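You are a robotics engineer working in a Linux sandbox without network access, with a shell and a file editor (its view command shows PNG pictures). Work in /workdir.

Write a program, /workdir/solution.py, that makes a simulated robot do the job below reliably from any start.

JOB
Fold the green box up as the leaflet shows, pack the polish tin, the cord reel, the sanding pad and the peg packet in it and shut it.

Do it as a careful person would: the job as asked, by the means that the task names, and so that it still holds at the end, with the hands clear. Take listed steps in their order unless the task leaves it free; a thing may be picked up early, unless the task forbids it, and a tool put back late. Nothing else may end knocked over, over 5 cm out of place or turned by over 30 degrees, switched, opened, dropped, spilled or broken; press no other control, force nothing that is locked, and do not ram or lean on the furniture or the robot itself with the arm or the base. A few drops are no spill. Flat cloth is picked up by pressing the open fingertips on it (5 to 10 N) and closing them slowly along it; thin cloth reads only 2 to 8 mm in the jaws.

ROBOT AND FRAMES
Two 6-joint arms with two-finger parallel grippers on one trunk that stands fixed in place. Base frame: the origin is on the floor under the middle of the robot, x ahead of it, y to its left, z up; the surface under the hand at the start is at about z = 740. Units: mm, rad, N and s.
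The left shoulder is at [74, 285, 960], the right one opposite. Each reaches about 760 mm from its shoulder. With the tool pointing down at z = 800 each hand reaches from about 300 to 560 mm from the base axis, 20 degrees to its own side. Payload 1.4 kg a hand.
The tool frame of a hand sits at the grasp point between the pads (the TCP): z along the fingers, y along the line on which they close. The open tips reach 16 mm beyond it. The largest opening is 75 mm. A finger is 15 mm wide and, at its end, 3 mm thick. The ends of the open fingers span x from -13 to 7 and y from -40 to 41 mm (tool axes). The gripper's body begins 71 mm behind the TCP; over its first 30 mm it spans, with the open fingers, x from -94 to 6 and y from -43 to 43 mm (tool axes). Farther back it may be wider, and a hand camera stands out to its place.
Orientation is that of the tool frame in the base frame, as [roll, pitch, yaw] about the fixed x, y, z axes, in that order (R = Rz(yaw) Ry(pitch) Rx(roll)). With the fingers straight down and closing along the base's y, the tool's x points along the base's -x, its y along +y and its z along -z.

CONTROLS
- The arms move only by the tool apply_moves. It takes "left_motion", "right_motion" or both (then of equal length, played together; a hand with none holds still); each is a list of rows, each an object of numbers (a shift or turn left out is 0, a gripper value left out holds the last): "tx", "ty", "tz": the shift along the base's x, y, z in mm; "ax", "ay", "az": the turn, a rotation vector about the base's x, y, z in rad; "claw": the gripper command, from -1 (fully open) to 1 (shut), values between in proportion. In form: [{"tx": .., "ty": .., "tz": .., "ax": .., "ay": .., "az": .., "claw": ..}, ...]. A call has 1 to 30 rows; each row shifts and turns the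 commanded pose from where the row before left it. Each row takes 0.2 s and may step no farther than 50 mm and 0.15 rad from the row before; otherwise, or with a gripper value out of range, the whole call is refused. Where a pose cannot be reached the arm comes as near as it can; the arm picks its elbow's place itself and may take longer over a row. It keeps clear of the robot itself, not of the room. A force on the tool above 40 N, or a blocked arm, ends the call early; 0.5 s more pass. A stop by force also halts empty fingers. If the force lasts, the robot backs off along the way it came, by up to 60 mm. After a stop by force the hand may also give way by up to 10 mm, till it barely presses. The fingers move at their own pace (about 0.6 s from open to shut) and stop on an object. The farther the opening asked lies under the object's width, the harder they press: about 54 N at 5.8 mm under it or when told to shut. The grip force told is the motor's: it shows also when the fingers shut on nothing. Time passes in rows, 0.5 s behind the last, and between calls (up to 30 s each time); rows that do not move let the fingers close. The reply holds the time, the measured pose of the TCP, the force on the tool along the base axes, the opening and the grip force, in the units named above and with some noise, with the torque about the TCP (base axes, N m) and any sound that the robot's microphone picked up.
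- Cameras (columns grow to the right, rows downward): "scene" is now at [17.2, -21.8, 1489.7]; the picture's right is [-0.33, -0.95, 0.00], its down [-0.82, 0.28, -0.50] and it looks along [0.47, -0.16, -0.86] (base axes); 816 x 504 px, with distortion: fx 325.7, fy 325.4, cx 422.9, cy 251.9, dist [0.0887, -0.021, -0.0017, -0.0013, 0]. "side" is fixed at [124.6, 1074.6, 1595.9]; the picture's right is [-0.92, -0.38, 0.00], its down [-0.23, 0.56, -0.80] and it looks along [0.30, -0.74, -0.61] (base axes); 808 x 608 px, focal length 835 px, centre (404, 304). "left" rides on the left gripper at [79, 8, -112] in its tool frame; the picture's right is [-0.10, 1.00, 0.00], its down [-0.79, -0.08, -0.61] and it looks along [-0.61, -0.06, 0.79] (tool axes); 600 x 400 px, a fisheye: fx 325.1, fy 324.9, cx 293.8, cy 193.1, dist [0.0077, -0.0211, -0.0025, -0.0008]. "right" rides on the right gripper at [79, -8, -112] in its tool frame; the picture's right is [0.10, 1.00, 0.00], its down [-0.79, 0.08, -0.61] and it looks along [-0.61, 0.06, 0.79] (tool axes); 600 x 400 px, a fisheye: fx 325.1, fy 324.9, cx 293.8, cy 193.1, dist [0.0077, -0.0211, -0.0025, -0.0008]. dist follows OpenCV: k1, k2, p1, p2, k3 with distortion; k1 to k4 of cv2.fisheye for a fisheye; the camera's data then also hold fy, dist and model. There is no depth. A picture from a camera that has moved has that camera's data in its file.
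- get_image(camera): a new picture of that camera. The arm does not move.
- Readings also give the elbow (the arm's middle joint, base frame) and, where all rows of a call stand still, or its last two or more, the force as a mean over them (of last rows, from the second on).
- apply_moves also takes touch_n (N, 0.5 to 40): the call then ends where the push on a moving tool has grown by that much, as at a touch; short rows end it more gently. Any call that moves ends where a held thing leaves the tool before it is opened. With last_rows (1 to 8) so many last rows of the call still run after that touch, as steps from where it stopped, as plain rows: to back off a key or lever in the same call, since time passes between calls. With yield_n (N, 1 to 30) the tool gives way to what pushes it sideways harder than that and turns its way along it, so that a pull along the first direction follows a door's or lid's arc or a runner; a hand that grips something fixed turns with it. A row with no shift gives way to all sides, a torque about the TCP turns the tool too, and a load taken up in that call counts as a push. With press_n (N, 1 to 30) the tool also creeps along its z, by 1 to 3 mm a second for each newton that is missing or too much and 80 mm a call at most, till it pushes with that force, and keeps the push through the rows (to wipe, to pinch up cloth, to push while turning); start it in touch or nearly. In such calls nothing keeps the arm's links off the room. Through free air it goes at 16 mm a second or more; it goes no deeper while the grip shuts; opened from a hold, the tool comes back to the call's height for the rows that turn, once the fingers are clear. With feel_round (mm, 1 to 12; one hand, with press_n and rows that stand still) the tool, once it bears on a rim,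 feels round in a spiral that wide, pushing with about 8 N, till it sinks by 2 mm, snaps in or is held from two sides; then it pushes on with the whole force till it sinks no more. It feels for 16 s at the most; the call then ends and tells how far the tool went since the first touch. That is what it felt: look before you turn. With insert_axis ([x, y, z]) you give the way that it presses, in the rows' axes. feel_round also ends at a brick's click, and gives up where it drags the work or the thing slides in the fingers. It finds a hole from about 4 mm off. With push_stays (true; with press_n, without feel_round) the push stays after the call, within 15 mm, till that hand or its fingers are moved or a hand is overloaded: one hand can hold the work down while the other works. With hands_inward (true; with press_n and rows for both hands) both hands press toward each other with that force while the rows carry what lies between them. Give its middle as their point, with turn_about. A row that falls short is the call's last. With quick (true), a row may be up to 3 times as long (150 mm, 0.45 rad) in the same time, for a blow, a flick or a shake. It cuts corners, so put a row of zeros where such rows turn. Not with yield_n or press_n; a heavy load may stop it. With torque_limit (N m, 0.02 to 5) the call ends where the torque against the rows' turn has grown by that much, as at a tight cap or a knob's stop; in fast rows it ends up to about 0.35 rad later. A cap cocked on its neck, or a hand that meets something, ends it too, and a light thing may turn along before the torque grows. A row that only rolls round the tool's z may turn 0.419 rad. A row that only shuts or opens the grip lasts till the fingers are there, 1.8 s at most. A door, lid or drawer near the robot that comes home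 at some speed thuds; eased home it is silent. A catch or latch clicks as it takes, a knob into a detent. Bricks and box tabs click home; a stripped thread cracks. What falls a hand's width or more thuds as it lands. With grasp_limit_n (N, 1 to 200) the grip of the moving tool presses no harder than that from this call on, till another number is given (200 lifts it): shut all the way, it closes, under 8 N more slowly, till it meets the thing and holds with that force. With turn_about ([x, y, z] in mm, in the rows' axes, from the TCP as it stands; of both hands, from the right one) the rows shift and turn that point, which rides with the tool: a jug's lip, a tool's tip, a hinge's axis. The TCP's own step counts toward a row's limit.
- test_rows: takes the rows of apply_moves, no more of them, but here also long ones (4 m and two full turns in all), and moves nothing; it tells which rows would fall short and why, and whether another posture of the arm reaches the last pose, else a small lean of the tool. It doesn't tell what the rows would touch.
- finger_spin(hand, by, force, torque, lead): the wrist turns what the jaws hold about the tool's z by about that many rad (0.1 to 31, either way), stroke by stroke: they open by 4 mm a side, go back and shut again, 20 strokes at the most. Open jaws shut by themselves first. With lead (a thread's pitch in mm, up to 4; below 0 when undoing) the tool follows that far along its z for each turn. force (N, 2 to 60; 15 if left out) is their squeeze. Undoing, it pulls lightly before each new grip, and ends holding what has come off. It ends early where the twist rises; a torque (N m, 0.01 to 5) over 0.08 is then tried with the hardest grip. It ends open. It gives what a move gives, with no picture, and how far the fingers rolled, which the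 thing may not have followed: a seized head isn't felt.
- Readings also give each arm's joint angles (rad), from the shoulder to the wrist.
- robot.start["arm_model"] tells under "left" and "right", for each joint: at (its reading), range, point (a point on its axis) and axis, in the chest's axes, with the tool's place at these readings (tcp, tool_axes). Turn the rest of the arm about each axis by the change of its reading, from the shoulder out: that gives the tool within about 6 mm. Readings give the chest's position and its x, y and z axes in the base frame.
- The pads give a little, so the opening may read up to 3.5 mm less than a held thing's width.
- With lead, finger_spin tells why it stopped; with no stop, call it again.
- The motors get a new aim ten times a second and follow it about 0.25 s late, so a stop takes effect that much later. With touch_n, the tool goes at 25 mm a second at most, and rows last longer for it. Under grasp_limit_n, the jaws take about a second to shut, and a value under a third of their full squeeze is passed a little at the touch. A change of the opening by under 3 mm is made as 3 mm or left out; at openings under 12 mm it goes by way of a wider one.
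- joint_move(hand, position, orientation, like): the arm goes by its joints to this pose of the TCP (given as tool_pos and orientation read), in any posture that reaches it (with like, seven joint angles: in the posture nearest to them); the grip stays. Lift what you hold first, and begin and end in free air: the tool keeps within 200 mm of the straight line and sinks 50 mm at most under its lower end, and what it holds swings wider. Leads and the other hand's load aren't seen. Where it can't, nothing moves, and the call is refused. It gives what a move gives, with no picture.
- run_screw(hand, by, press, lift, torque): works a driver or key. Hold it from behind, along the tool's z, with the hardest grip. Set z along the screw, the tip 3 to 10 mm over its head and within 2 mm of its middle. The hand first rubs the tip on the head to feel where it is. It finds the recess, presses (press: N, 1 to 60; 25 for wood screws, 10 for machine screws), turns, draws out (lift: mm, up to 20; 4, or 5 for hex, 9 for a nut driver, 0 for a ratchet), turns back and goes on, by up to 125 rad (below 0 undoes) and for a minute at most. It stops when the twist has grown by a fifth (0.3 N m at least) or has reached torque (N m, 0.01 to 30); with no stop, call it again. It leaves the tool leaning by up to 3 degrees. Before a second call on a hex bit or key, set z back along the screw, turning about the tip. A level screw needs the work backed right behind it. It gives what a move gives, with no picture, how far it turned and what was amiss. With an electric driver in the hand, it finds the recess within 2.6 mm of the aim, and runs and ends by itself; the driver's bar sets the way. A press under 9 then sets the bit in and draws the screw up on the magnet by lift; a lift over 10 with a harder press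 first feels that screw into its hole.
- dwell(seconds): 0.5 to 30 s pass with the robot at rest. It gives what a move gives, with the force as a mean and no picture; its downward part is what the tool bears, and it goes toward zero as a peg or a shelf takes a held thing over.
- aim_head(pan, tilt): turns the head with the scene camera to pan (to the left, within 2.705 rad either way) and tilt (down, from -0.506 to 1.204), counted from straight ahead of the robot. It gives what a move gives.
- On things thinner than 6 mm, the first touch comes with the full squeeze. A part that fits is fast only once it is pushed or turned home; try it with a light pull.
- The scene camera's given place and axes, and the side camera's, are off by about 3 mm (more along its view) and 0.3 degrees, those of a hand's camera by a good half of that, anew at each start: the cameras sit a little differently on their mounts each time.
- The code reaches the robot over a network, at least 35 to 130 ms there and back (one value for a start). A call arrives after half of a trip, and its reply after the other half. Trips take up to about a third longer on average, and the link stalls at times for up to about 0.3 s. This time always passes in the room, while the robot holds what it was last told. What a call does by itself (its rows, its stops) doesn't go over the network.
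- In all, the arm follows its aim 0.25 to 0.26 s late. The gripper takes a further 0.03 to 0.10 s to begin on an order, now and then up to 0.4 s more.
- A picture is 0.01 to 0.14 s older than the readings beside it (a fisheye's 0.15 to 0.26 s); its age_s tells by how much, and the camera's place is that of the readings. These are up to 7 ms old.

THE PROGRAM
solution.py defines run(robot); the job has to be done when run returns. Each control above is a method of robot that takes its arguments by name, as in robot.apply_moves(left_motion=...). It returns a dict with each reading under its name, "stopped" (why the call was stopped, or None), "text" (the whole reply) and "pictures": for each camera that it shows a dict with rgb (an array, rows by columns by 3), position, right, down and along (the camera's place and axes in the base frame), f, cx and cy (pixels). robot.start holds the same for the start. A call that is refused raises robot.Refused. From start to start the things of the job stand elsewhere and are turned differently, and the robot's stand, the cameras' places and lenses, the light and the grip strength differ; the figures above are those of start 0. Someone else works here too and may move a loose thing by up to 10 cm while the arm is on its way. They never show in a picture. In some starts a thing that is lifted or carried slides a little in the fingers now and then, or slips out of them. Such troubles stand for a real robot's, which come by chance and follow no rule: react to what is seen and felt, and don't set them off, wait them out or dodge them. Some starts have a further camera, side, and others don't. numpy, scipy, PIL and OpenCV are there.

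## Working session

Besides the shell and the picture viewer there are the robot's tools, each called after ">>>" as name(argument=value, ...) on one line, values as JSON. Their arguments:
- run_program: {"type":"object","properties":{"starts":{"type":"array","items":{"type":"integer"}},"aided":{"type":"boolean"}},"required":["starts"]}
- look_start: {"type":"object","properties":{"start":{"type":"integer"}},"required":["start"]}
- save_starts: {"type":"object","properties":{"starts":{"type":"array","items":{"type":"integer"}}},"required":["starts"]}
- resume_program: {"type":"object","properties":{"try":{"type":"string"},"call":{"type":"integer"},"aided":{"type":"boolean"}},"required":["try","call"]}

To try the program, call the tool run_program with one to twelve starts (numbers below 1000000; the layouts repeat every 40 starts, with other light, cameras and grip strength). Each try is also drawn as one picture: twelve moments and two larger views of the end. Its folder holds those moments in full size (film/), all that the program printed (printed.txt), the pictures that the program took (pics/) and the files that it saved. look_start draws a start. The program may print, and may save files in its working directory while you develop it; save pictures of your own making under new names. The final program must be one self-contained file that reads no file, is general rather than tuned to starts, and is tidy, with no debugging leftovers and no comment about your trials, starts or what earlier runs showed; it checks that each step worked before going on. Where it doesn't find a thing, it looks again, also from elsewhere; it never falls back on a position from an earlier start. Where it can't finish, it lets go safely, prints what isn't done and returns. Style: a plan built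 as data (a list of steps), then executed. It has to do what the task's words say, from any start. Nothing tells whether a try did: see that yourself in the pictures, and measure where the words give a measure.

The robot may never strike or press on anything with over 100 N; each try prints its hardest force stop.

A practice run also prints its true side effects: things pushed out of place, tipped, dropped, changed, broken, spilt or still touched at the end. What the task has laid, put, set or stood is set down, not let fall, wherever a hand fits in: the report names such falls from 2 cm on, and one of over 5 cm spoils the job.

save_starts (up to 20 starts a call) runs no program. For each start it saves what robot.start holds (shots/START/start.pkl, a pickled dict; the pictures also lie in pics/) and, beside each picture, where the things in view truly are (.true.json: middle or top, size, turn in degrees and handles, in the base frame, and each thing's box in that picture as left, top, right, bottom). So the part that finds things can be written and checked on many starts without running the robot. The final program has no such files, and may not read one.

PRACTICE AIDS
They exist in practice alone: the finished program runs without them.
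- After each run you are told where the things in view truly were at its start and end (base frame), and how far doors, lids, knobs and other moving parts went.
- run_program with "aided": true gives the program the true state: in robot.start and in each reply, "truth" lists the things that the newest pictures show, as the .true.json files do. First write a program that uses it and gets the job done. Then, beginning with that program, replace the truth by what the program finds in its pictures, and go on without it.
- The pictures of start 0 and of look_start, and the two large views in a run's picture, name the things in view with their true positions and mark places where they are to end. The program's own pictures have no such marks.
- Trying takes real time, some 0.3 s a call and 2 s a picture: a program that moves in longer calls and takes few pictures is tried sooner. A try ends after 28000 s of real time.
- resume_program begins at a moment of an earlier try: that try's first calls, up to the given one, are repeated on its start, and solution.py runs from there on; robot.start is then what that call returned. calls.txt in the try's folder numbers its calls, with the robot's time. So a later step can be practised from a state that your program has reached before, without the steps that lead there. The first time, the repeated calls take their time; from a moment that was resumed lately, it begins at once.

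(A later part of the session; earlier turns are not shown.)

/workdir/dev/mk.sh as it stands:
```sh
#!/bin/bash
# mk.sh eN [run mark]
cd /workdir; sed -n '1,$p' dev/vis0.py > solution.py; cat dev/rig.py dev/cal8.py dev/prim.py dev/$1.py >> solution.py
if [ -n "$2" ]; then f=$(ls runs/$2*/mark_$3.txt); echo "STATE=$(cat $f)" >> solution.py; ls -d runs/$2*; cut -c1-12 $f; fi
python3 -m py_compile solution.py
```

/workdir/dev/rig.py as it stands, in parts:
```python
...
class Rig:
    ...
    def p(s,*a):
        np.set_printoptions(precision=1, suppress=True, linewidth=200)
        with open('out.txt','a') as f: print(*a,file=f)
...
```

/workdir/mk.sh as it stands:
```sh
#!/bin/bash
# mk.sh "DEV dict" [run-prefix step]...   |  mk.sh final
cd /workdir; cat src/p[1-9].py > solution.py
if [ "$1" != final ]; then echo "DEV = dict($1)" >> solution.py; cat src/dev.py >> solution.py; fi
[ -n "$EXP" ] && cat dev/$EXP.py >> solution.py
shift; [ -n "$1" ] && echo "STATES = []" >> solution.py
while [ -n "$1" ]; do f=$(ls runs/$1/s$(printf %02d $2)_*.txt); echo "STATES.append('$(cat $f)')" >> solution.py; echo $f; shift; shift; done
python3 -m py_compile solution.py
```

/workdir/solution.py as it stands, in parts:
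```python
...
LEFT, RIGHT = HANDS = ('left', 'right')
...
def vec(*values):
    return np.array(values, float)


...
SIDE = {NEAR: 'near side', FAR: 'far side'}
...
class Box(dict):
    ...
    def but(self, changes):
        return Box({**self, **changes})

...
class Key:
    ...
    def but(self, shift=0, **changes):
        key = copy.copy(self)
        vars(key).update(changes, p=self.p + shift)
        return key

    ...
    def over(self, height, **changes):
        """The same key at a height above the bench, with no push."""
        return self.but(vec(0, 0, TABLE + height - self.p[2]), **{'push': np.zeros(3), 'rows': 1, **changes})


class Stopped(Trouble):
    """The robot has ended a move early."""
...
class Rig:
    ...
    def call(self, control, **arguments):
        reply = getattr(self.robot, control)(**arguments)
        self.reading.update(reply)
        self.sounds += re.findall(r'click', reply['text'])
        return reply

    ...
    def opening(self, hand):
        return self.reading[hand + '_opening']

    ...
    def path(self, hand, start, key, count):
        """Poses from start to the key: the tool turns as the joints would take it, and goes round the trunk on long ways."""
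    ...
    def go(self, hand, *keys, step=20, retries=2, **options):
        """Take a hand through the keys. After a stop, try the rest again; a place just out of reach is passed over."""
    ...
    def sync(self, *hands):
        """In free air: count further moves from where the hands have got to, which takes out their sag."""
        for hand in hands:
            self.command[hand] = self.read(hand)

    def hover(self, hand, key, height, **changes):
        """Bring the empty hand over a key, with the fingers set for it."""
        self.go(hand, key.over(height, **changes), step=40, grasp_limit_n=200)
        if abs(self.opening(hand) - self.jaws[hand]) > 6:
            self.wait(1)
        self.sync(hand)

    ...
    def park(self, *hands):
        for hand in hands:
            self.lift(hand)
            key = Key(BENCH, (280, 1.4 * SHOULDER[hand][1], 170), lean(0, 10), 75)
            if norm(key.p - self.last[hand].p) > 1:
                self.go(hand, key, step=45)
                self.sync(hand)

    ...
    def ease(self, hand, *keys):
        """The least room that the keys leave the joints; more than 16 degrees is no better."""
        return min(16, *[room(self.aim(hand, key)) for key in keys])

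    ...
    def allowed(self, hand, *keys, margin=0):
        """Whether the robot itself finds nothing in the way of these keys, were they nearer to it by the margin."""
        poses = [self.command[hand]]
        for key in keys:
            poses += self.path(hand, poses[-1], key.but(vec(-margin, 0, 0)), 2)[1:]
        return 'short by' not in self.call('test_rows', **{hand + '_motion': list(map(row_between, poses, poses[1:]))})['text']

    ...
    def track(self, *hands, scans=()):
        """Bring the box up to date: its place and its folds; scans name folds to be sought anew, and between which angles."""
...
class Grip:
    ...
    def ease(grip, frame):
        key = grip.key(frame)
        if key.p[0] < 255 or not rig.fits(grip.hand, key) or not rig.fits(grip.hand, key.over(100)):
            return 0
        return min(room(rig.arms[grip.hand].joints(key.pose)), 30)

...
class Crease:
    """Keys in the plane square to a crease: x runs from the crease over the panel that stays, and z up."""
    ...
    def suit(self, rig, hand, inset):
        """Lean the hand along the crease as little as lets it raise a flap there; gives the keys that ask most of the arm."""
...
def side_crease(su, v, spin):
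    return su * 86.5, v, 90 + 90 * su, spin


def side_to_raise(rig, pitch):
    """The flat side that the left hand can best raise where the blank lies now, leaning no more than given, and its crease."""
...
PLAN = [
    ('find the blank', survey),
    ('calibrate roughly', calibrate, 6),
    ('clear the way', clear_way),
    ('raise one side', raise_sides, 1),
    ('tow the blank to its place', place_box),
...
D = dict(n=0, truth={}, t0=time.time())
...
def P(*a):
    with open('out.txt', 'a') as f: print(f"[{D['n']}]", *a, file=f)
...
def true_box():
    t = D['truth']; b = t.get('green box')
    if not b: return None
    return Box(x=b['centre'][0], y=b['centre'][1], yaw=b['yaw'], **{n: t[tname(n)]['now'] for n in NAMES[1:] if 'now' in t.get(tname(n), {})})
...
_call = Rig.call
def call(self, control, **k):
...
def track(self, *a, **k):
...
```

>>> run_program(starts=[152,175,159,153], aided=true)

```text
start 152: the program ran to its end; ended at 303 s after 227 calls; force stops 0; side effects: none; picture: runs/102_start152/film.png
truly, at the start (base frame, mm): green box middle [475.0, 267.0, 741.0], turned -4.0 degrees; polish tin middle [404.0, -123.0, 750.0], turned -72.0 degrees; green box inside top [475.0, 269.0, 743.0], turned -4.0 degrees; cord reel middle [577.0, -147.0, 751.0], turned -13.0 degrees; sanding pad middle [372.0, -14.0, 750.0], turned 94.0 degrees; peg packet middle [295.0, -20.0, 750.0], turned -66.0 degrees; green box left side middle [365.0, 275.0, 741.0], turned to 0.0 degrees (shut 90.0, open 0.0); green box left front ear middle [358.0, 162.0, 741.0], turned to -0.0 degrees (shut 90.0, open 0.0); green box front wall middle [468.0, 157.0, 741.0], turned to -0.0 degrees (shut 90.0, open 0.0); green box left back ear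 middle [372.0, 385.0, 741.0], turned to 0.0 degrees (shut 90.0, open 0.0); green box wall top middle [466.0, 130.0, 741.0], turned to -0.0 degrees (shut 90.0, open 0.0); green box back wall middle [483.0, 378.0, 741.0], turned to -0.0 degrees (shut 90.0, open 0.0); green box inner wall middle [465.0, 103.0, 741.0], turned to 0.0 degrees (shut 90.0, open 0.0); green box right side middle [586.0, 260.0, 741.0], turned to 0.0 degrees (shut 90.0, open 0.0); green box right front ear middle [578.0, 148.0, 741.0], turned to -0.0 degrees (shut 90.0, open 0.0); green box left lid wing middle [389.0, 493.0, 741.0], turned to 0.0 degrees (shut 90.0, open 0.0)
truly, at the end (base frame, mm): green box middle [397.0, 281.0, 741.0], turned -6.0 degrees; polish tin middle [489.0, -363.0, 750.0], turned -72.0 degrees; green box inside top [397.0, 283.0, 743.0], turned -6.0 degrees; cord reel middle [532.0, -287.0, 751.0], turned -12.0 degrees; sanding pad middle [357.0, -352.0, 750.0], turned 0.0 degrees; peg packet middle [427.0, -290.0, 750.0], turned 180.0 degrees; green box left side middle [287.0, 294.0, 742.0], turned to 0.0 degrees (shut 90.0, open 0.0); green box left front ear middle [274.0, 182.0, 742.0], turned to 0.2 degrees (shut 90.0, open 0.0); green box front wall middle [385.0, 171.0, 742.0], turned to 0.1 degrees (shut 90.0, open 0.0); green box wall top middle [381.0, 144.0, 742.0], turned to -0.0 degrees (shut 90.0, open 0.0); green box inner wall middle [379.0, 117.0, 742.0], turned to -0.0 degrees (shut 90.0, open 0.0); green box left back ear middle [299.0, 403.0, 742.0], turned to 0.3 degrees (shut 90.0, open 0.0); green box back wall middle [409.0, 391.0, 741.0], turned to 0.0 degrees (shut 90.0, open 0.0); green box right side middle [507.0, 269.0, 742.0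], turned to 0.1 degrees (shut 90.0, open 0.0); green box right front ear middle [494.0, 157.0, 742.0], turned to 0.3 degrees (shut 90.0, open 0.0); green work shorts middle [452.0, -564.0, 768.0], its own corners (two of the hem, then the upper outer ends) [[509.0, -510.0, 741.0], [490.0, -659.0, 741.0], [444.0, -598.0, 764.0], [387.0, -426.0, 742.0]], the middle of its top edge [456.0, -485.0, 766.0], 22% lying open
truly, parts that move: green box left side turns from 90 (shut) to 0 (open) degrees: 0 at the start, 0 to 5.9 on the way, 0 at the end; green box left front ear turns from 90 (shut) to 0 (open) degrees: -0 at the start, -0 to 0.3 on the way, 0.2 at the end; green box front wall turns from 90 (shut) to 0 (open) degrees: -0 at the start, -0 to 0.4 on the way, 0.1 at the end; green box left back ear turns from 90 (shut) to 0 (open) degrees: 0 at the start, 0 to 0.3 on the way, 0.3 at the end; green box wall top turns from 90 (shut) to 0 (open) degrees: -0 at the start, -0 to -0 on the way, -0 at the end; green box back wall turns from 90 (shut) to 0 (open) degrees: -0 at the start, -0 to 0.2 on the way, 0 at the end; green box inner wall turns from 90 (shut) to 0 (open) degrees: 0 at the start, 0 to 0 on the way, -0 at the end; green box right side turns from 90 (shut) to 0 (open) degrees: 0 at the start, 0 to 5.2 on the way, 0.1 at the end

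start 175: the program ran to its end; ended at 376 s after 283 calls; force stops 0; side effects: none; picture: runs/102_start175/film.png
truly, at the start (base frame, mm): green box middle [478.0, 325.0, 741.0], turned 21.0 degrees; polish tin middle [581.0, -258.0, 750.0], turned -8.0 degrees; green box inside top [478.0, 327.0, 743.0], turned 21.0 degrees; cord reel middle [482.0, -3.0, 751.0], turned -95.0 degrees; sanding pad middle [378.0, -162.0, 750.0], turned -135.0 degrees; peg packet middle [535.0, -99.0, 750.0], turned 93.0 degrees; green box left front ear middle [415.0, 181.0, 741.0], turned to -0.0 degrees (shut 90.0, open 0.0); green box left side middle [375.0, 286.0, 741.0], turned to 0.0 degrees (shut 90.0, open 0.0); green box front wall middle [518.0, 222.0, 741.0], turned to -0.0 degrees (shut 90.0, open 0.0); green box wall top middle [527.0, 196.0, 741.0], turned to -0.0 degrees (shut 90.0, open 0.0); green box inner wall middle [537.0, 171.0, 741.0], turned to 0.0 degrees (shut 90.0, open 0.0); green box left back ear middle [336.0, 389.0, 741.0], turned to 0.0 degrees (shut 90.0, open 0.0); green work shorts middle [552.0, -564.0, 768.0], its own corners (two of the hem, then the upper outer ends) [[609.0, -509.0, 741.0], [590.0, -659.0, 741.0], [544.0, -598.0, 764.0], [487.0, -426.0, 742.0]], the middle of its top edge [556.0, -485.0, 766.0], 22% lying open; green box back wall middle [439.0, 429.0, 741.0], turned to -0.0 degrees (shut 90.0, open 0.0); green box right front ear middle [622.0, 260.0, 741.0], turned to -0.0 degrees (shut 90.0, open 0.0); green box left lid wing middle [306.0, 494.0, 741.0], turned to 0.0 degrees (shut 90.0, open 0.0)
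truly, at the end (base frame, mm): green box middle [453.0, 321.0, 741.0], turned 20.0 degrees; polish tin middle [356.0, -323.0, 750.0], turned 23.0 degrees; green box inside top [452.0, 323.0, 743.0], turned 20.0 degrees; cord reel middle [405.0, -381.0, 751.0], turned -95.0 degrees; sanding pad middle [436.0, -291.0, 750.0], turned -178.0 degrees; peg packet middle [534.0, -337.0, 750.0], turned -180.0 degrees; green box left side middle [351.0, 284.0, 753.0], turned to 27.9 degrees (shut 90.0, open 0.0); green box left front ear middle [390.0, 179.0, 753.0], turned to 0.0 degrees (shut 90.0, open 0.0); green box front wall middle [491.0, 217.0, 742.0], turned to 0.1 degrees (shut 90.0, open 0.0); green box wall top middle [500.0, 191.0, 742.0], turned to -0.0 degrees (shut 90.0, open 0.0); green box left back ear middle [314.0, 388.0, 753.0], turned to 1.0 degrees (shut 90.0, open 0.0); green box inner wall middle [509.0, 166.0, 742.0], turned to -0.0 degrees (shut 90.0, open 0.0); green box back wall middle [415.0, 425.0, 741.0], turned to 0.0 degrees (shut 90.0, open 0.0); green box right side middle [557.0, 359.0, 742.0], turned to 1.9 degrees (shut 90.0, open 0.0); green box right front ear middle [595.0, 253.0, 742.0], turned to 0.2 degrees (shut 90.0, open 0.0); green box left lid wing middle [284.0, 493.0, 742.0], turned to 0.0 degrees (shut 90.0, open 0.0)
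truly, parts that move: green box left front ear turns from 90 (shut) to 0 (open) degrees: -0 at the start, -0 to 0.1 on the way, 0 at the end; green box left side turns from 90 (shut) to 0 (open) degrees: 0 at the start, -0.2 to 58.4 on the way, 27.9 at the end; green box front wall turns from 90 (shut) to 0 (open) degrees: -0 at the start, -0 to 0.3 on the way, 0.1 at the end; green box wall top turns from 90 (shut) to 0 (open) degrees: -0 at the start, -0 to -0 on the way, -0 at the end; green box inner wall turns from 90 (shut) to 0 (open) degrees: 0 at the start, 0 to 0 on the way, -0 at the end; green box left back ear turns from 90 (shut) to 0 (open) degrees: 0 at the start, 0 to 2 on the way, 1 at the end; green box back wall turns from 90 (shut) to 0 (open) degrees: -0 at the start, -0 to 0.2 on the way, 0 at the end; green box right front ear turns from 90 (shut) to 0 (open) degrees: -0 at the start, -0 to 0.3 on the way, 0.2 at the end
44 s:   too few views of the blank
84 s:   too few views of the blank

start 159: the program ran to its end; ended at 160 s after 99 calls; force stops 1, the hardest at 40 N; side effects: none; picture: runs/102_start159/film.png
truly, at the start (base frame, mm): green box middle [402.0, 172.0, 741.0], turned -5.0 degrees; polish tin middle [504.0, -36.0, 750.0], turned -6.0 degrees; green box inside top [402.0, 174.0, 743.0], turned -5.0 degrees; cord reel middle [474.0, -122.0, 751.0], turned 26.0 degrees; sanding pad middle [296.0, -217.0, 750.0], turned -156.0 degrees; peg packet middle [387.0, -98.0, 750.0], turned 157.0 degrees; green box left side middle [291.0, 182.0, 741.0], turned to 0.0 degrees (shut 90.0, open 0.0); green box back wall middle [411.0, 283.0, 741.0], turned to -0.0 degrees (shut 90.0, open 0.0);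 green box left back ear middle [301.0, 292.0, 741.0], turned to 0.0 degrees (shut 90.0, open 0.0); green box front wall middle [392.0, 62.0, 741.0], turned to -0.0 degrees (shut 90.0, open 0.0); green box right side middle [512.0, 162.0, 741.0], turned to 0.0 degrees (shut 90.0, open 0.0); green box wall top middle [389.0, 35.0, 741.0], turned to -0.0 degrees (shut 90.0, open 0.0); green box left front ear middle [282.0, 70.0, 741.0], turned to -0.0 degrees (shut 90.0, open 0.0); green box right back ear middle [521.0, 272.0, 741.0], turned to 0.0 degrees (shut 90.0, open 0.0); green box inner wall middle [387.0, 8.0, 741.0], turned to 0.0 degrees (shut 90.0, open 0.0); green box right front ear middle [502.0, 50.0, 741.0], turned to -0.0 degrees (shut 90.0, open 0.0)
truly, at the end (base frame, mm): green box middle [402.0, 172.0, 742.0], turned -5.0 degrees; polish tin middle [524.0, -378.0, 750.0], turned -7.0 degrees; green box inside top [402.0, 174.0, 743.0], turned -5.0 degrees; cord reel middle [524.0, -289.0, 751.0], turned 27.0 degrees; sanding pad middle [435.0, -290.0, 750.0], turned 179.0 degrees; peg packet middle [433.0, -379.0, 750.0], turned -180.0 degrees; green box left side middle [292.0, 182.0, 741.0], turned to -0.0 degrees (shut 90.0, open 0.0); green box left back ear middle [302.0, 292.0, 742.0], turned to 0.0 degrees (shut 90.0, open 0.0); green box back wall middle [412.0, 282.0, 742.0], turned to -0.0 degrees (shut 90.0, open 0.0); green box left front ear middle [282.0, 70.0, 742.0], turned to 0.0 degrees (shut 90.0, open 0.0); green box left lid wing middle [321.0, 400.0, 742.0], turned to 0.0 degrees (shut 90.0, open 0.0); green box front wall middle [393.0, 62.0, 742.0], turned to 0.0 degrees (shut 90.0, open 0.0); green box lid middle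 [421.0, 388.0, 741.0], turned to 0.0 degrees (shut 90.0, open 0.0); green box wall top middle [390.0, 35.0, 742.0], turned to 0.0 degrees (shut 90.0, open 0.0); green box right side middle [513.0, 162.0, 741.0], turned to 0.0 degrees (shut 90.0, open 0.0); green box right back ear middle [522.0, 272.0, 742.0], turned to 0.0 degrees (shut 90.0, open 0.0)
truly, parts that move: green box left side turns from 90 (shut) to 0 (open) degrees: 0 at the start, 0 to 0 on the way, -0 at the end; green box back wall turns from 90 (shut) to 0 (open) degrees: -0 at the start, -0 to -0 on the way, -0 at the end; green box left back ear turns from 90 (shut) to 0 (open) degrees: 0 at the start, 0 to 0 on the way, 0 at the end; green box front wall turns from 90 (shut) to 0 (open) degrees: -0 at the start, -0 to -0 on the way, 0 at the end; green box right side turns from 90 (shut) to 0 (open) degrees: 0 at the start, 0 to 0 on the way, 0 at the end; green box wall top turns from 90 (shut) to 0 (open) degrees: -0 at the start, -0 to -0 on the way, 0 at the end; green box left front ear turns from 90 (shut) to 0 (open) degrees: -0 at the start, -0 to -0 on the way, 0 at the end; green box right back ear turns from 90 (shut) to 0 (open) degrees: 0 at the start, 0 to 0 on the way, 0 at the end

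start 153: the program ran to its end; ended at 281 s after 218 calls; force stops 0; side effects: none; picture: runs/102_start153/film.png
truly, at the start (base frame, mm): green box middle [513.0, 72.0, 741.0], turned 27.0 degrees; polish tin middle [441.0, -151.0, 750.0], turned -88.0 degrees; green box inside top [513.0, 74.0, 743.0], turned 27.0 degrees; cord reel middle [567.0, -348.0, 751.0], turned -76.0 degrees; sanding pad middle [458.0, -376.0, 750.0], turned -150.0 degrees; peg packet middle [648.0, -152.0, 750.0], turned -148.0 degrees; green box left back ear middle [365.0, 121.0, 741.0], turned to 0.0 degrees (shut 90.0, open 0.0); green box left side middle [415.0, 22.0, 741.0], turned to 0.0 degrees (shut 90.0, open 0.0); green box left lid wing middle [325.0, 223.0, 741.0], turned to 0.0 degrees (shut 90.0, open 0.0); green box back wall middle [464.0, 171.0, 741.0], turned to -0.0 degrees (shut 90.0, open 0.0); green box left front ear middle [466.0, -78.0, 741.0], turned to -0.0 degrees (shut 90.0, open 0.0); green box lid middle [416.0, 265.0, 741.0], turned to 0.0 degrees (shut 90.0, open 0.0); green work shorts middle [552.0, -664.0, 768.0], its own corners (two of the hem, then the upper outer ends) [[609.0, -610.0, 741.0], [590.0, -759.0, 741.0], [544.0, -699.0, 764.0], [487.0, -526.0, 742.0]], the middle of its top edge [555.0, -585.0, 766.0], 22% lying open; green box front wall middle [563.0, -27.0, 741.0], turned to -0.0 degrees (shut 90.0, open 0.0); green box lid flap middle [371.0, 355.0, 741.0], turned to 0.0 degrees (shut 90.0, open 0.0); green box wall top middle [576.0, -51.0, 741.0], turned to -0.0 degrees (shut 90.0, open 0.0)
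truly, at the end (base frame, mm): green box middle [481.0, 65.0, 741.0], turned 25.0 degrees; polish tin middle [443.0, -287.0, 750.0], turned -74.0 degrees; green box inside top [480.0, 66.0, 743.0], turned 25.0 degrees; cord reel middle [567.0, -348.0, 751.0], turned -76.0 degrees; sanding pad middle [458.0, -376.0, 750.0], turned -150.0 degrees; peg packet middle [605.0, -272.0, 750.0], turned -180.0 degrees; green box right side middle [582.0, 111.0, 742.0], turned to 0.2 degrees (shut 90.0, open 0.0); green box right back ear middle [536.0, 211.0, 742.0], turned to 0.3 degrees (shut 90.0, open 0.0); green box back wall middle [435.0, 165.0, 742.0], turned to 0.0 degrees (shut 90.0, open 0.0); green box right front ear middle [628.0, 9.0, 742.0], turned to 0.3 degrees (shut 90.0, open 0.0); green box right lid wing middle [481.0, 306.0, 742.0], turned to 0.0 degrees (shut 90.0, open 0.0); green box front wall middle [527.0, -36.0, 742.0], turned to 0.2 degrees (shut 90.0, open 0.0); green box lid middle [391.0, 261.0, 742.0], turned to -0.1 degrees (shut 90.0, open 0.0); green box left side middle [382.0, 19.0, 751.0], turned to 22.8 degrees (shut 90.0, open 0.0); green box left back ear middle [337.0, 120.0, 751.0], turned to 0.2 degrees (shut 90.0, open 0.0); green box wall top middle [539.0, -61.0, 742.0], turned to -0.0 degrees (shut 90.0, open 0.0)
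truly, parts that move: green box left back ear turns from 90 (shut) to 0 (open) degrees: 0 at the start, 0 to 0.2 on the way, 0.2 at the end; green box left side turns from 90 (shut) to 0 (open) degrees: 0 at the start, 0 to 50.7 on the way, 22.8 at the end; green box left lid wing turns from 90 (shut) to 0 (open) degrees: 0 at the start, 0 to 0 on the way, 0 at the end; green box back wall turns from 90 (shut) to 0 (open) degrees: -0 at the start, -0 to 0.3 on the way, 0 at the end; green box left front ear turns from 90 (shut) to 0 (open) degrees: -0 at the start, -0 to -0 on the way, -0 at the end; green box lid turns from 90 (shut) to 0 (open) degrees: 0 at the start, -0.3 to 0 on the way, -0.1 at the end; green box front wall turns from 90 (shut) to 0 (open) degrees: -0 at the start, -0 to 0.4 on the way, 0.2 at the end; green box lid flap turns from 90 (shut) to 0 (open) degrees: 0 at the start, 0 to 0 on the way, 0 at the end
76 s:   stopped in row 5 (right hand): the held thing left the tool; the commanded pose is now the measured one
119 s:   the peg packet is not in the fingers
```

```bash
cd /workdir; for s in 152 175 153 159; do echo == $s; grep -E "EXP|choice|skip|CRASH|Error|TROUBLE|draw_nearer|TEXT" -A0 runs/102_start$s/out.txt | grep -v '^--' | cut -c1-170; done; tail -12 runs/102_start159/out.txt | cut -c1-170
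```

```text
== 152
[97]   choice -1 (-86.5, 40, 0, -90)
[110]   EXP -1 40 -90 pitch 5 dip -2.8 toe 7 sq 16 65/5.3/473 50/0.1/471 18/0.1/467 set 0.1
[123]   EXP -1 40 -90 pitch 5 dip -2.8 toe 7 sq 12 66/5.2/462 50/0.1/460 17/0.1/456 set 0.1
[136]   EXP -1 40 -90 pitch 5 dip -2.8 toe 7 sq 21 56/5.9/453 29/0.1/452 0/0.1/447 set 0.1
[149]   EXP -1 40 -90 pitch 5 dip -2.8 toe 13 sq 16 64/4.6/451 49/0.1/449 14/0.1/444 set 0.1
[162]   EXP -1 40 -90 pitch 5 dip -2.8 toe -7 sq 16 61/4.1/441 37/0.8/439 0/0.8/432 set 0.7
[175]   EXP -1 40 -90 pitch 5 dip -5 toe 7 sq 16 54/4.8/432 40/0.1/431 7/0.1/426 set 0.1
[188]   EXP -1 40 -90 pitch 5 dip -0.5 toe 7 sq 16 66/2.8/426 26/0.5/421 0/0.5/415 set 0.5
[201]   EXP -1 40 -90 pitch 5 dip -2.8 toe 2 sq 16 60/5.3/411 34/0.1/408 0/0.1/402 set 0.1
[214]   EXP 1 40 -90 pitch 5 dip -2.8 toe 7 sq 16 63/5.2/405 41/0.1/406 10/0.1/410 set 0.1
[227]   EXP -1 -40 90 pitch 5 dip -2.8 toe 7 sq 16 63/4.3/402 50/0.0/401 15/0.0/397 set 0.0
== 175
[36]   TROUBLE too few views of the blank
[68]   TROUBLE too few views of the blank
[153]   choice -1 (-86.5, 40, 0, -90)
[166]   EXP -1 40 -90 pitch 5 dip -2.8 toe 7 sq 16 70/4.5/476 53/0.1/475 23/0.1/471 set 0.1
[179]   EXP -1 40 -90 pitch 5 dip -2.8 toe 7 sq 12 65/4.9/468 40/0.1/466 0/0.1/459 set 0.1
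[192]   EXP -1 40 -90 pitch 5 dip -2.8 toe 7 sq 21 65/5.4/457 52/1.6/458 1/1.6/451 set 1.6
[205]   EXP -1 40 -90 pitch 5 dip -2.8 toe 13 sq 16 40/0.5/452 25/1.0/451 0/1.0/447 set 1.1
[218]   EXP -1 40 -90 pitch 5 dip -2.8 toe -7 sq 16 67/5.8/445 47/1.6/444 14/1.6/439 set 1.6
[231]   EXP -1 40 -90 pitch 5 dip -5 toe 7 sq 16 72/10.9/438 70/24.2/438 55/38.8/443 set 19.5
[244]   EXP -1 40 -90 pitch 5 dip -0.5 toe 7 sq 16 68/23.3/445 61/35.9/445 44/50.0/449 set 23.7
[257]   EXP -1 40 -90 pitch 5 dip -2.8 toe 2 sq 16 57/29.5/446 50/40.2/446 40/56.3/446 set 25.6
[270]   EXP 1 40 -90 pitch 5 dip -2.8 toe 7 sq 16 62/4.6/450 62/15.0/450 27/1.9/454 set 1.9
[283]   EXP -1 -40 90 pitch 5 dip -2.8 toe 7 sq 16 60/31.5/449 54/44.7/449 39/58.4/452 set 27.9
== 153
[57]   TEXT stopped in row 5 (right hand): the held thing left the tool
[57]   TROUBLE stopped in row 5 (right hand): the held thing left the tool; the comma
[82]   TROUBLE the peg packet is not in the fingers
[101]   choice -1 (-86.5, 40, 0, -90)
[114]   EXP -1 40 -90 pitch 5 dip -2.8 toe 7 sq 16 68/3.0/511 68/13.5/511 41/0.1/509 set 0.1
[127]   EXP -1 40 -90 pitch 5 dip -2.8 toe 7 sq 12 68/2.8/505 55/0.1/504 23/0.1/500 set 0.1
[140]   EXP -1 40 -90 pitch 5 dip -2.8 toe 7 sq 21 68/2.7/496 67/14.0/496 24/0.1/491 set 0.2
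[153]   EXP -1 40 -90 pitch 5 dip -2.8 toe 13 sq 16 69/3.6/489 68/14.3/489 45/0.3/486 set 0.3
[166]   EXP -1 40 -90 pitch 5 dip -2.8 toe -7 sq 16 68/2.5/484 54/1.4/484 22/1.4/482 set 1.4
[179]   EXP -1 40 -90 pitch 5 dip -5 toe 7 sq 16 60/5.6/478 59/15.9/479 32/11.4/476 set 11.4
[192]   EXP -1 40 -90 pitch 5 dip -0.5 toe 7 sq 16 68/13.6/475 66/25.6/475 48/38.9/479 set 19.5
[205]   EXP -1 40 -90 pitch 5 dip -2.8 toe 2 sq 16 64/22.7/475 57/35.1/475 42/50.7/477 set 22.8
[218]   EXP 1 40 -90 pitch 16 dip -2.8 toe 7 sq 16 69/3.7/479 69/14.3/479 42/0.2/481 set 0.2
[218]   skip -1 -40 90
== 159
[96]   choice -1 (-86.5, 40, 0, -90)
[99]   TEXT stopped in row 6 (left hand): the force on the tool passed its limit at 40 N (the readings are from after the stop)
[99] CRASH   ~~~~^^^^^^^^^^^^^^^^^^^^^^^^
UnboundLocalError: cannot access local variable 'out' where it is not associated with a value
    try: trouble = attempt(rig, logged, *a)
                   ~~~~~~~^^^^^^^^^^^^^^^^^
  File "solution.py", line 1884, in attempt
    return step(rig, *arguments)
  File "solution.py", line 2030, in logged
    try: return step(rig, *a)
                ~~~~^^^^^^^^^
  File "solution.py", line 2064, in experiment
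    except Stopped as e: out.append('STOP')
                         ^^^
UnboundLocalError: cannot access local variable 'out' where it is not associated with a value
```

```bash
cd /workdir; cat > dev/exp152.py <<'E'

def peek(rig):
    D['n'] += 1; p = _call(rig, 'get_image', camera='scene')
    for t in p.get('truth') or []: D['truth'][t['name'].replace('green box ', '')] = t
    return true_box()
def fast(rig, hand, keys, **options):
    rows = []
    for key in keys:
        if getattr(key, 'fast', 0):
            poses = rig.path(hand, rig.command[hand], key, key.fast); r = list(map(row_between, poses, poses[1:]))
            for x in r: x['claw'] = 1.0
            rows += r + [dict(claw=1.0)]; rig.command[hand], rig.last[hand] = poses[-1], key
        else: rows += [r for r, _ in rig.rows(hand, key, 20)]
    reply = rig.call('apply_moves', left_motion=rows, quick=True, **options)
    if reply['stopped']: rig.sync(hand); raise Stopped(reply['stopped'])
def experiment(rig):
    rig.park(RIGHT)
    su, place = side_to_raise(rig, 22)
    P('  choice', su, place)
    v, spin = place[1], place[3]
    hand, inset, wide, load, sides = LEFT, 20, 75, 19, 0
    V = [('p', -2.8, 0, 16, 0), ('p', -2.8, 0, 16, 2), ('p', -5, 10, 16, 0), ('p', -8, 9, 16, 0), ('r', -4.5, -4.5, 14.6, 13), ('r', -4, 1, 14.6, 13), ('p', -5, 10, 16, 1), ('p', -8, 9, 20, 2), ('r', -7, -4, 12, 13), ('r', -4, -3, 14.6, 21), ('r', -4, 3, 16, 8), ('p', -11, 9, 16, 0)]
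    for kind, dip, a, b, c in V:
        crease = Crease(rig.box, *side_crease(su, v, spin)); keys = crease.suit(rig, LEFT, inset)
        if rig.ease(LEFT, *keys) < 2 or not rig.allowed(LEFT, *keys): P('  skip', su, v, spin); return
        toe = 7 * (kind == 'p'); out = []
        def key(roll, opening, press, side=0, x=inset, **more): return crease.key((x, 3), -roll, opening, push=(side, -press), toe=toe, **more)
        try:
            rig.hover(hand, key(dip, wide, 0), 75)
            low = key(dip, wide, 0, rows=2)
            rig.go(hand, low.over(40), low.over(8), low, key(dip, wide, load, rows=4), retries=0)
            if kind == 'p':
                first = [key(dip, wide - 3, load, 3, rows=3, grip=True)]
                if a:
                    rig.go(hand, key(dip, wide - 6, load, 3, rows=4, grip=True), grasp_limit_n=a, retries=0); first = []; out.append(f"{rig.opening(hand):.0f} F{rig.reading['left_gripper_force']}")
                first.append(key(0.5, wide - 9, load, 3, rows=3 if c else 6, grip=True))
                rolls = [key(roll, wide - 10 - 0.15 * roll, load - roll / 9, rows=2, grip=True) for roll in (*np.linspace(0.5, 25, 4)[1:], 25)]
                if c: fast(rig, hand, first + [rolls[-1].but(fast=c)], grasp_limit_n=b)
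                else: rig.go(hand, *first, *rolls, grasp_limit_n=b, retries=0)
                t = peek(rig); out.append(f"{rig.opening(hand):.0f}/{t[SIDE[su]]:.1f} F{rig.reading['left_gripper_force']}")
                rig.go(hand, rolls[-1].but(grip=False, opening=wide, rows=1), key(25, wide, 6, rows=2), retries=0)
            else:
                rig.go(hand, key(dip, wide - 6, load, 3, rows=4, grip=True), key(a, wide - 9, load, 3, rows=3, grip=True), grasp_limit_n=b, retries=0)
                for i in range(8):
                    s = rig.opening(hand); out.append(f"{s:.0f}")
                    if s < 40: break
                    rig.go(hand, key(a, s - 4, load, 2, pitch=c * (-1) ** (i + 1), rows=4, grip=True), retries=0)
                t = peek(rig); out.append(f"{rig.opening(hand):.0f}/{t[SIDE[su]]:.1f}")
        except Stopped as e: out.append('STOP')
        loose = rig.last[hand].but(grip=False, opening=wide, push=vec(0, 0, -5), rows=3)
        rig.go(hand, loose, loose.over(25, rows=2), key(0, wide, 0).over(100), key(0, wide, 0).over(100, rows=3), grasp_limit_n=200)
        rig.track(hand); t = true_box()
        P('  EXP', su, 'pitch', crease.pitch, kind, dip, a, b, c, ':', *out, 'set', round(t[SIDE[su]], 1), 'x', t['x'])
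        if t[SIDE[su]] > 2.5:
            su, sides = -su, sides + 1
            if sides == 2: return
PLAN[2] = ('experiment', experiment)
E
EXP=exp152 ./mk.sh "save=0,tries=1,last=2"; sed -i 's/^PLAN\[2\] = /PLAN[1] = ("calibrate", lambda rig: suppress_few(rig))\ndef suppress_few(rig):\n    with suppress(Trouble): calibrate(rig, 6)\nPLAN[2] = /' solution.py; tail -5 solution.py
```

```text
            if sides == 2: return
PLAN[1] = ("calibrate", lambda rig: suppress_few(rig))
def suppress_few(rig):
    with suppress(Trouble): calibrate(rig, 6)
PLAN[2] = ('experiment', experiment)
```

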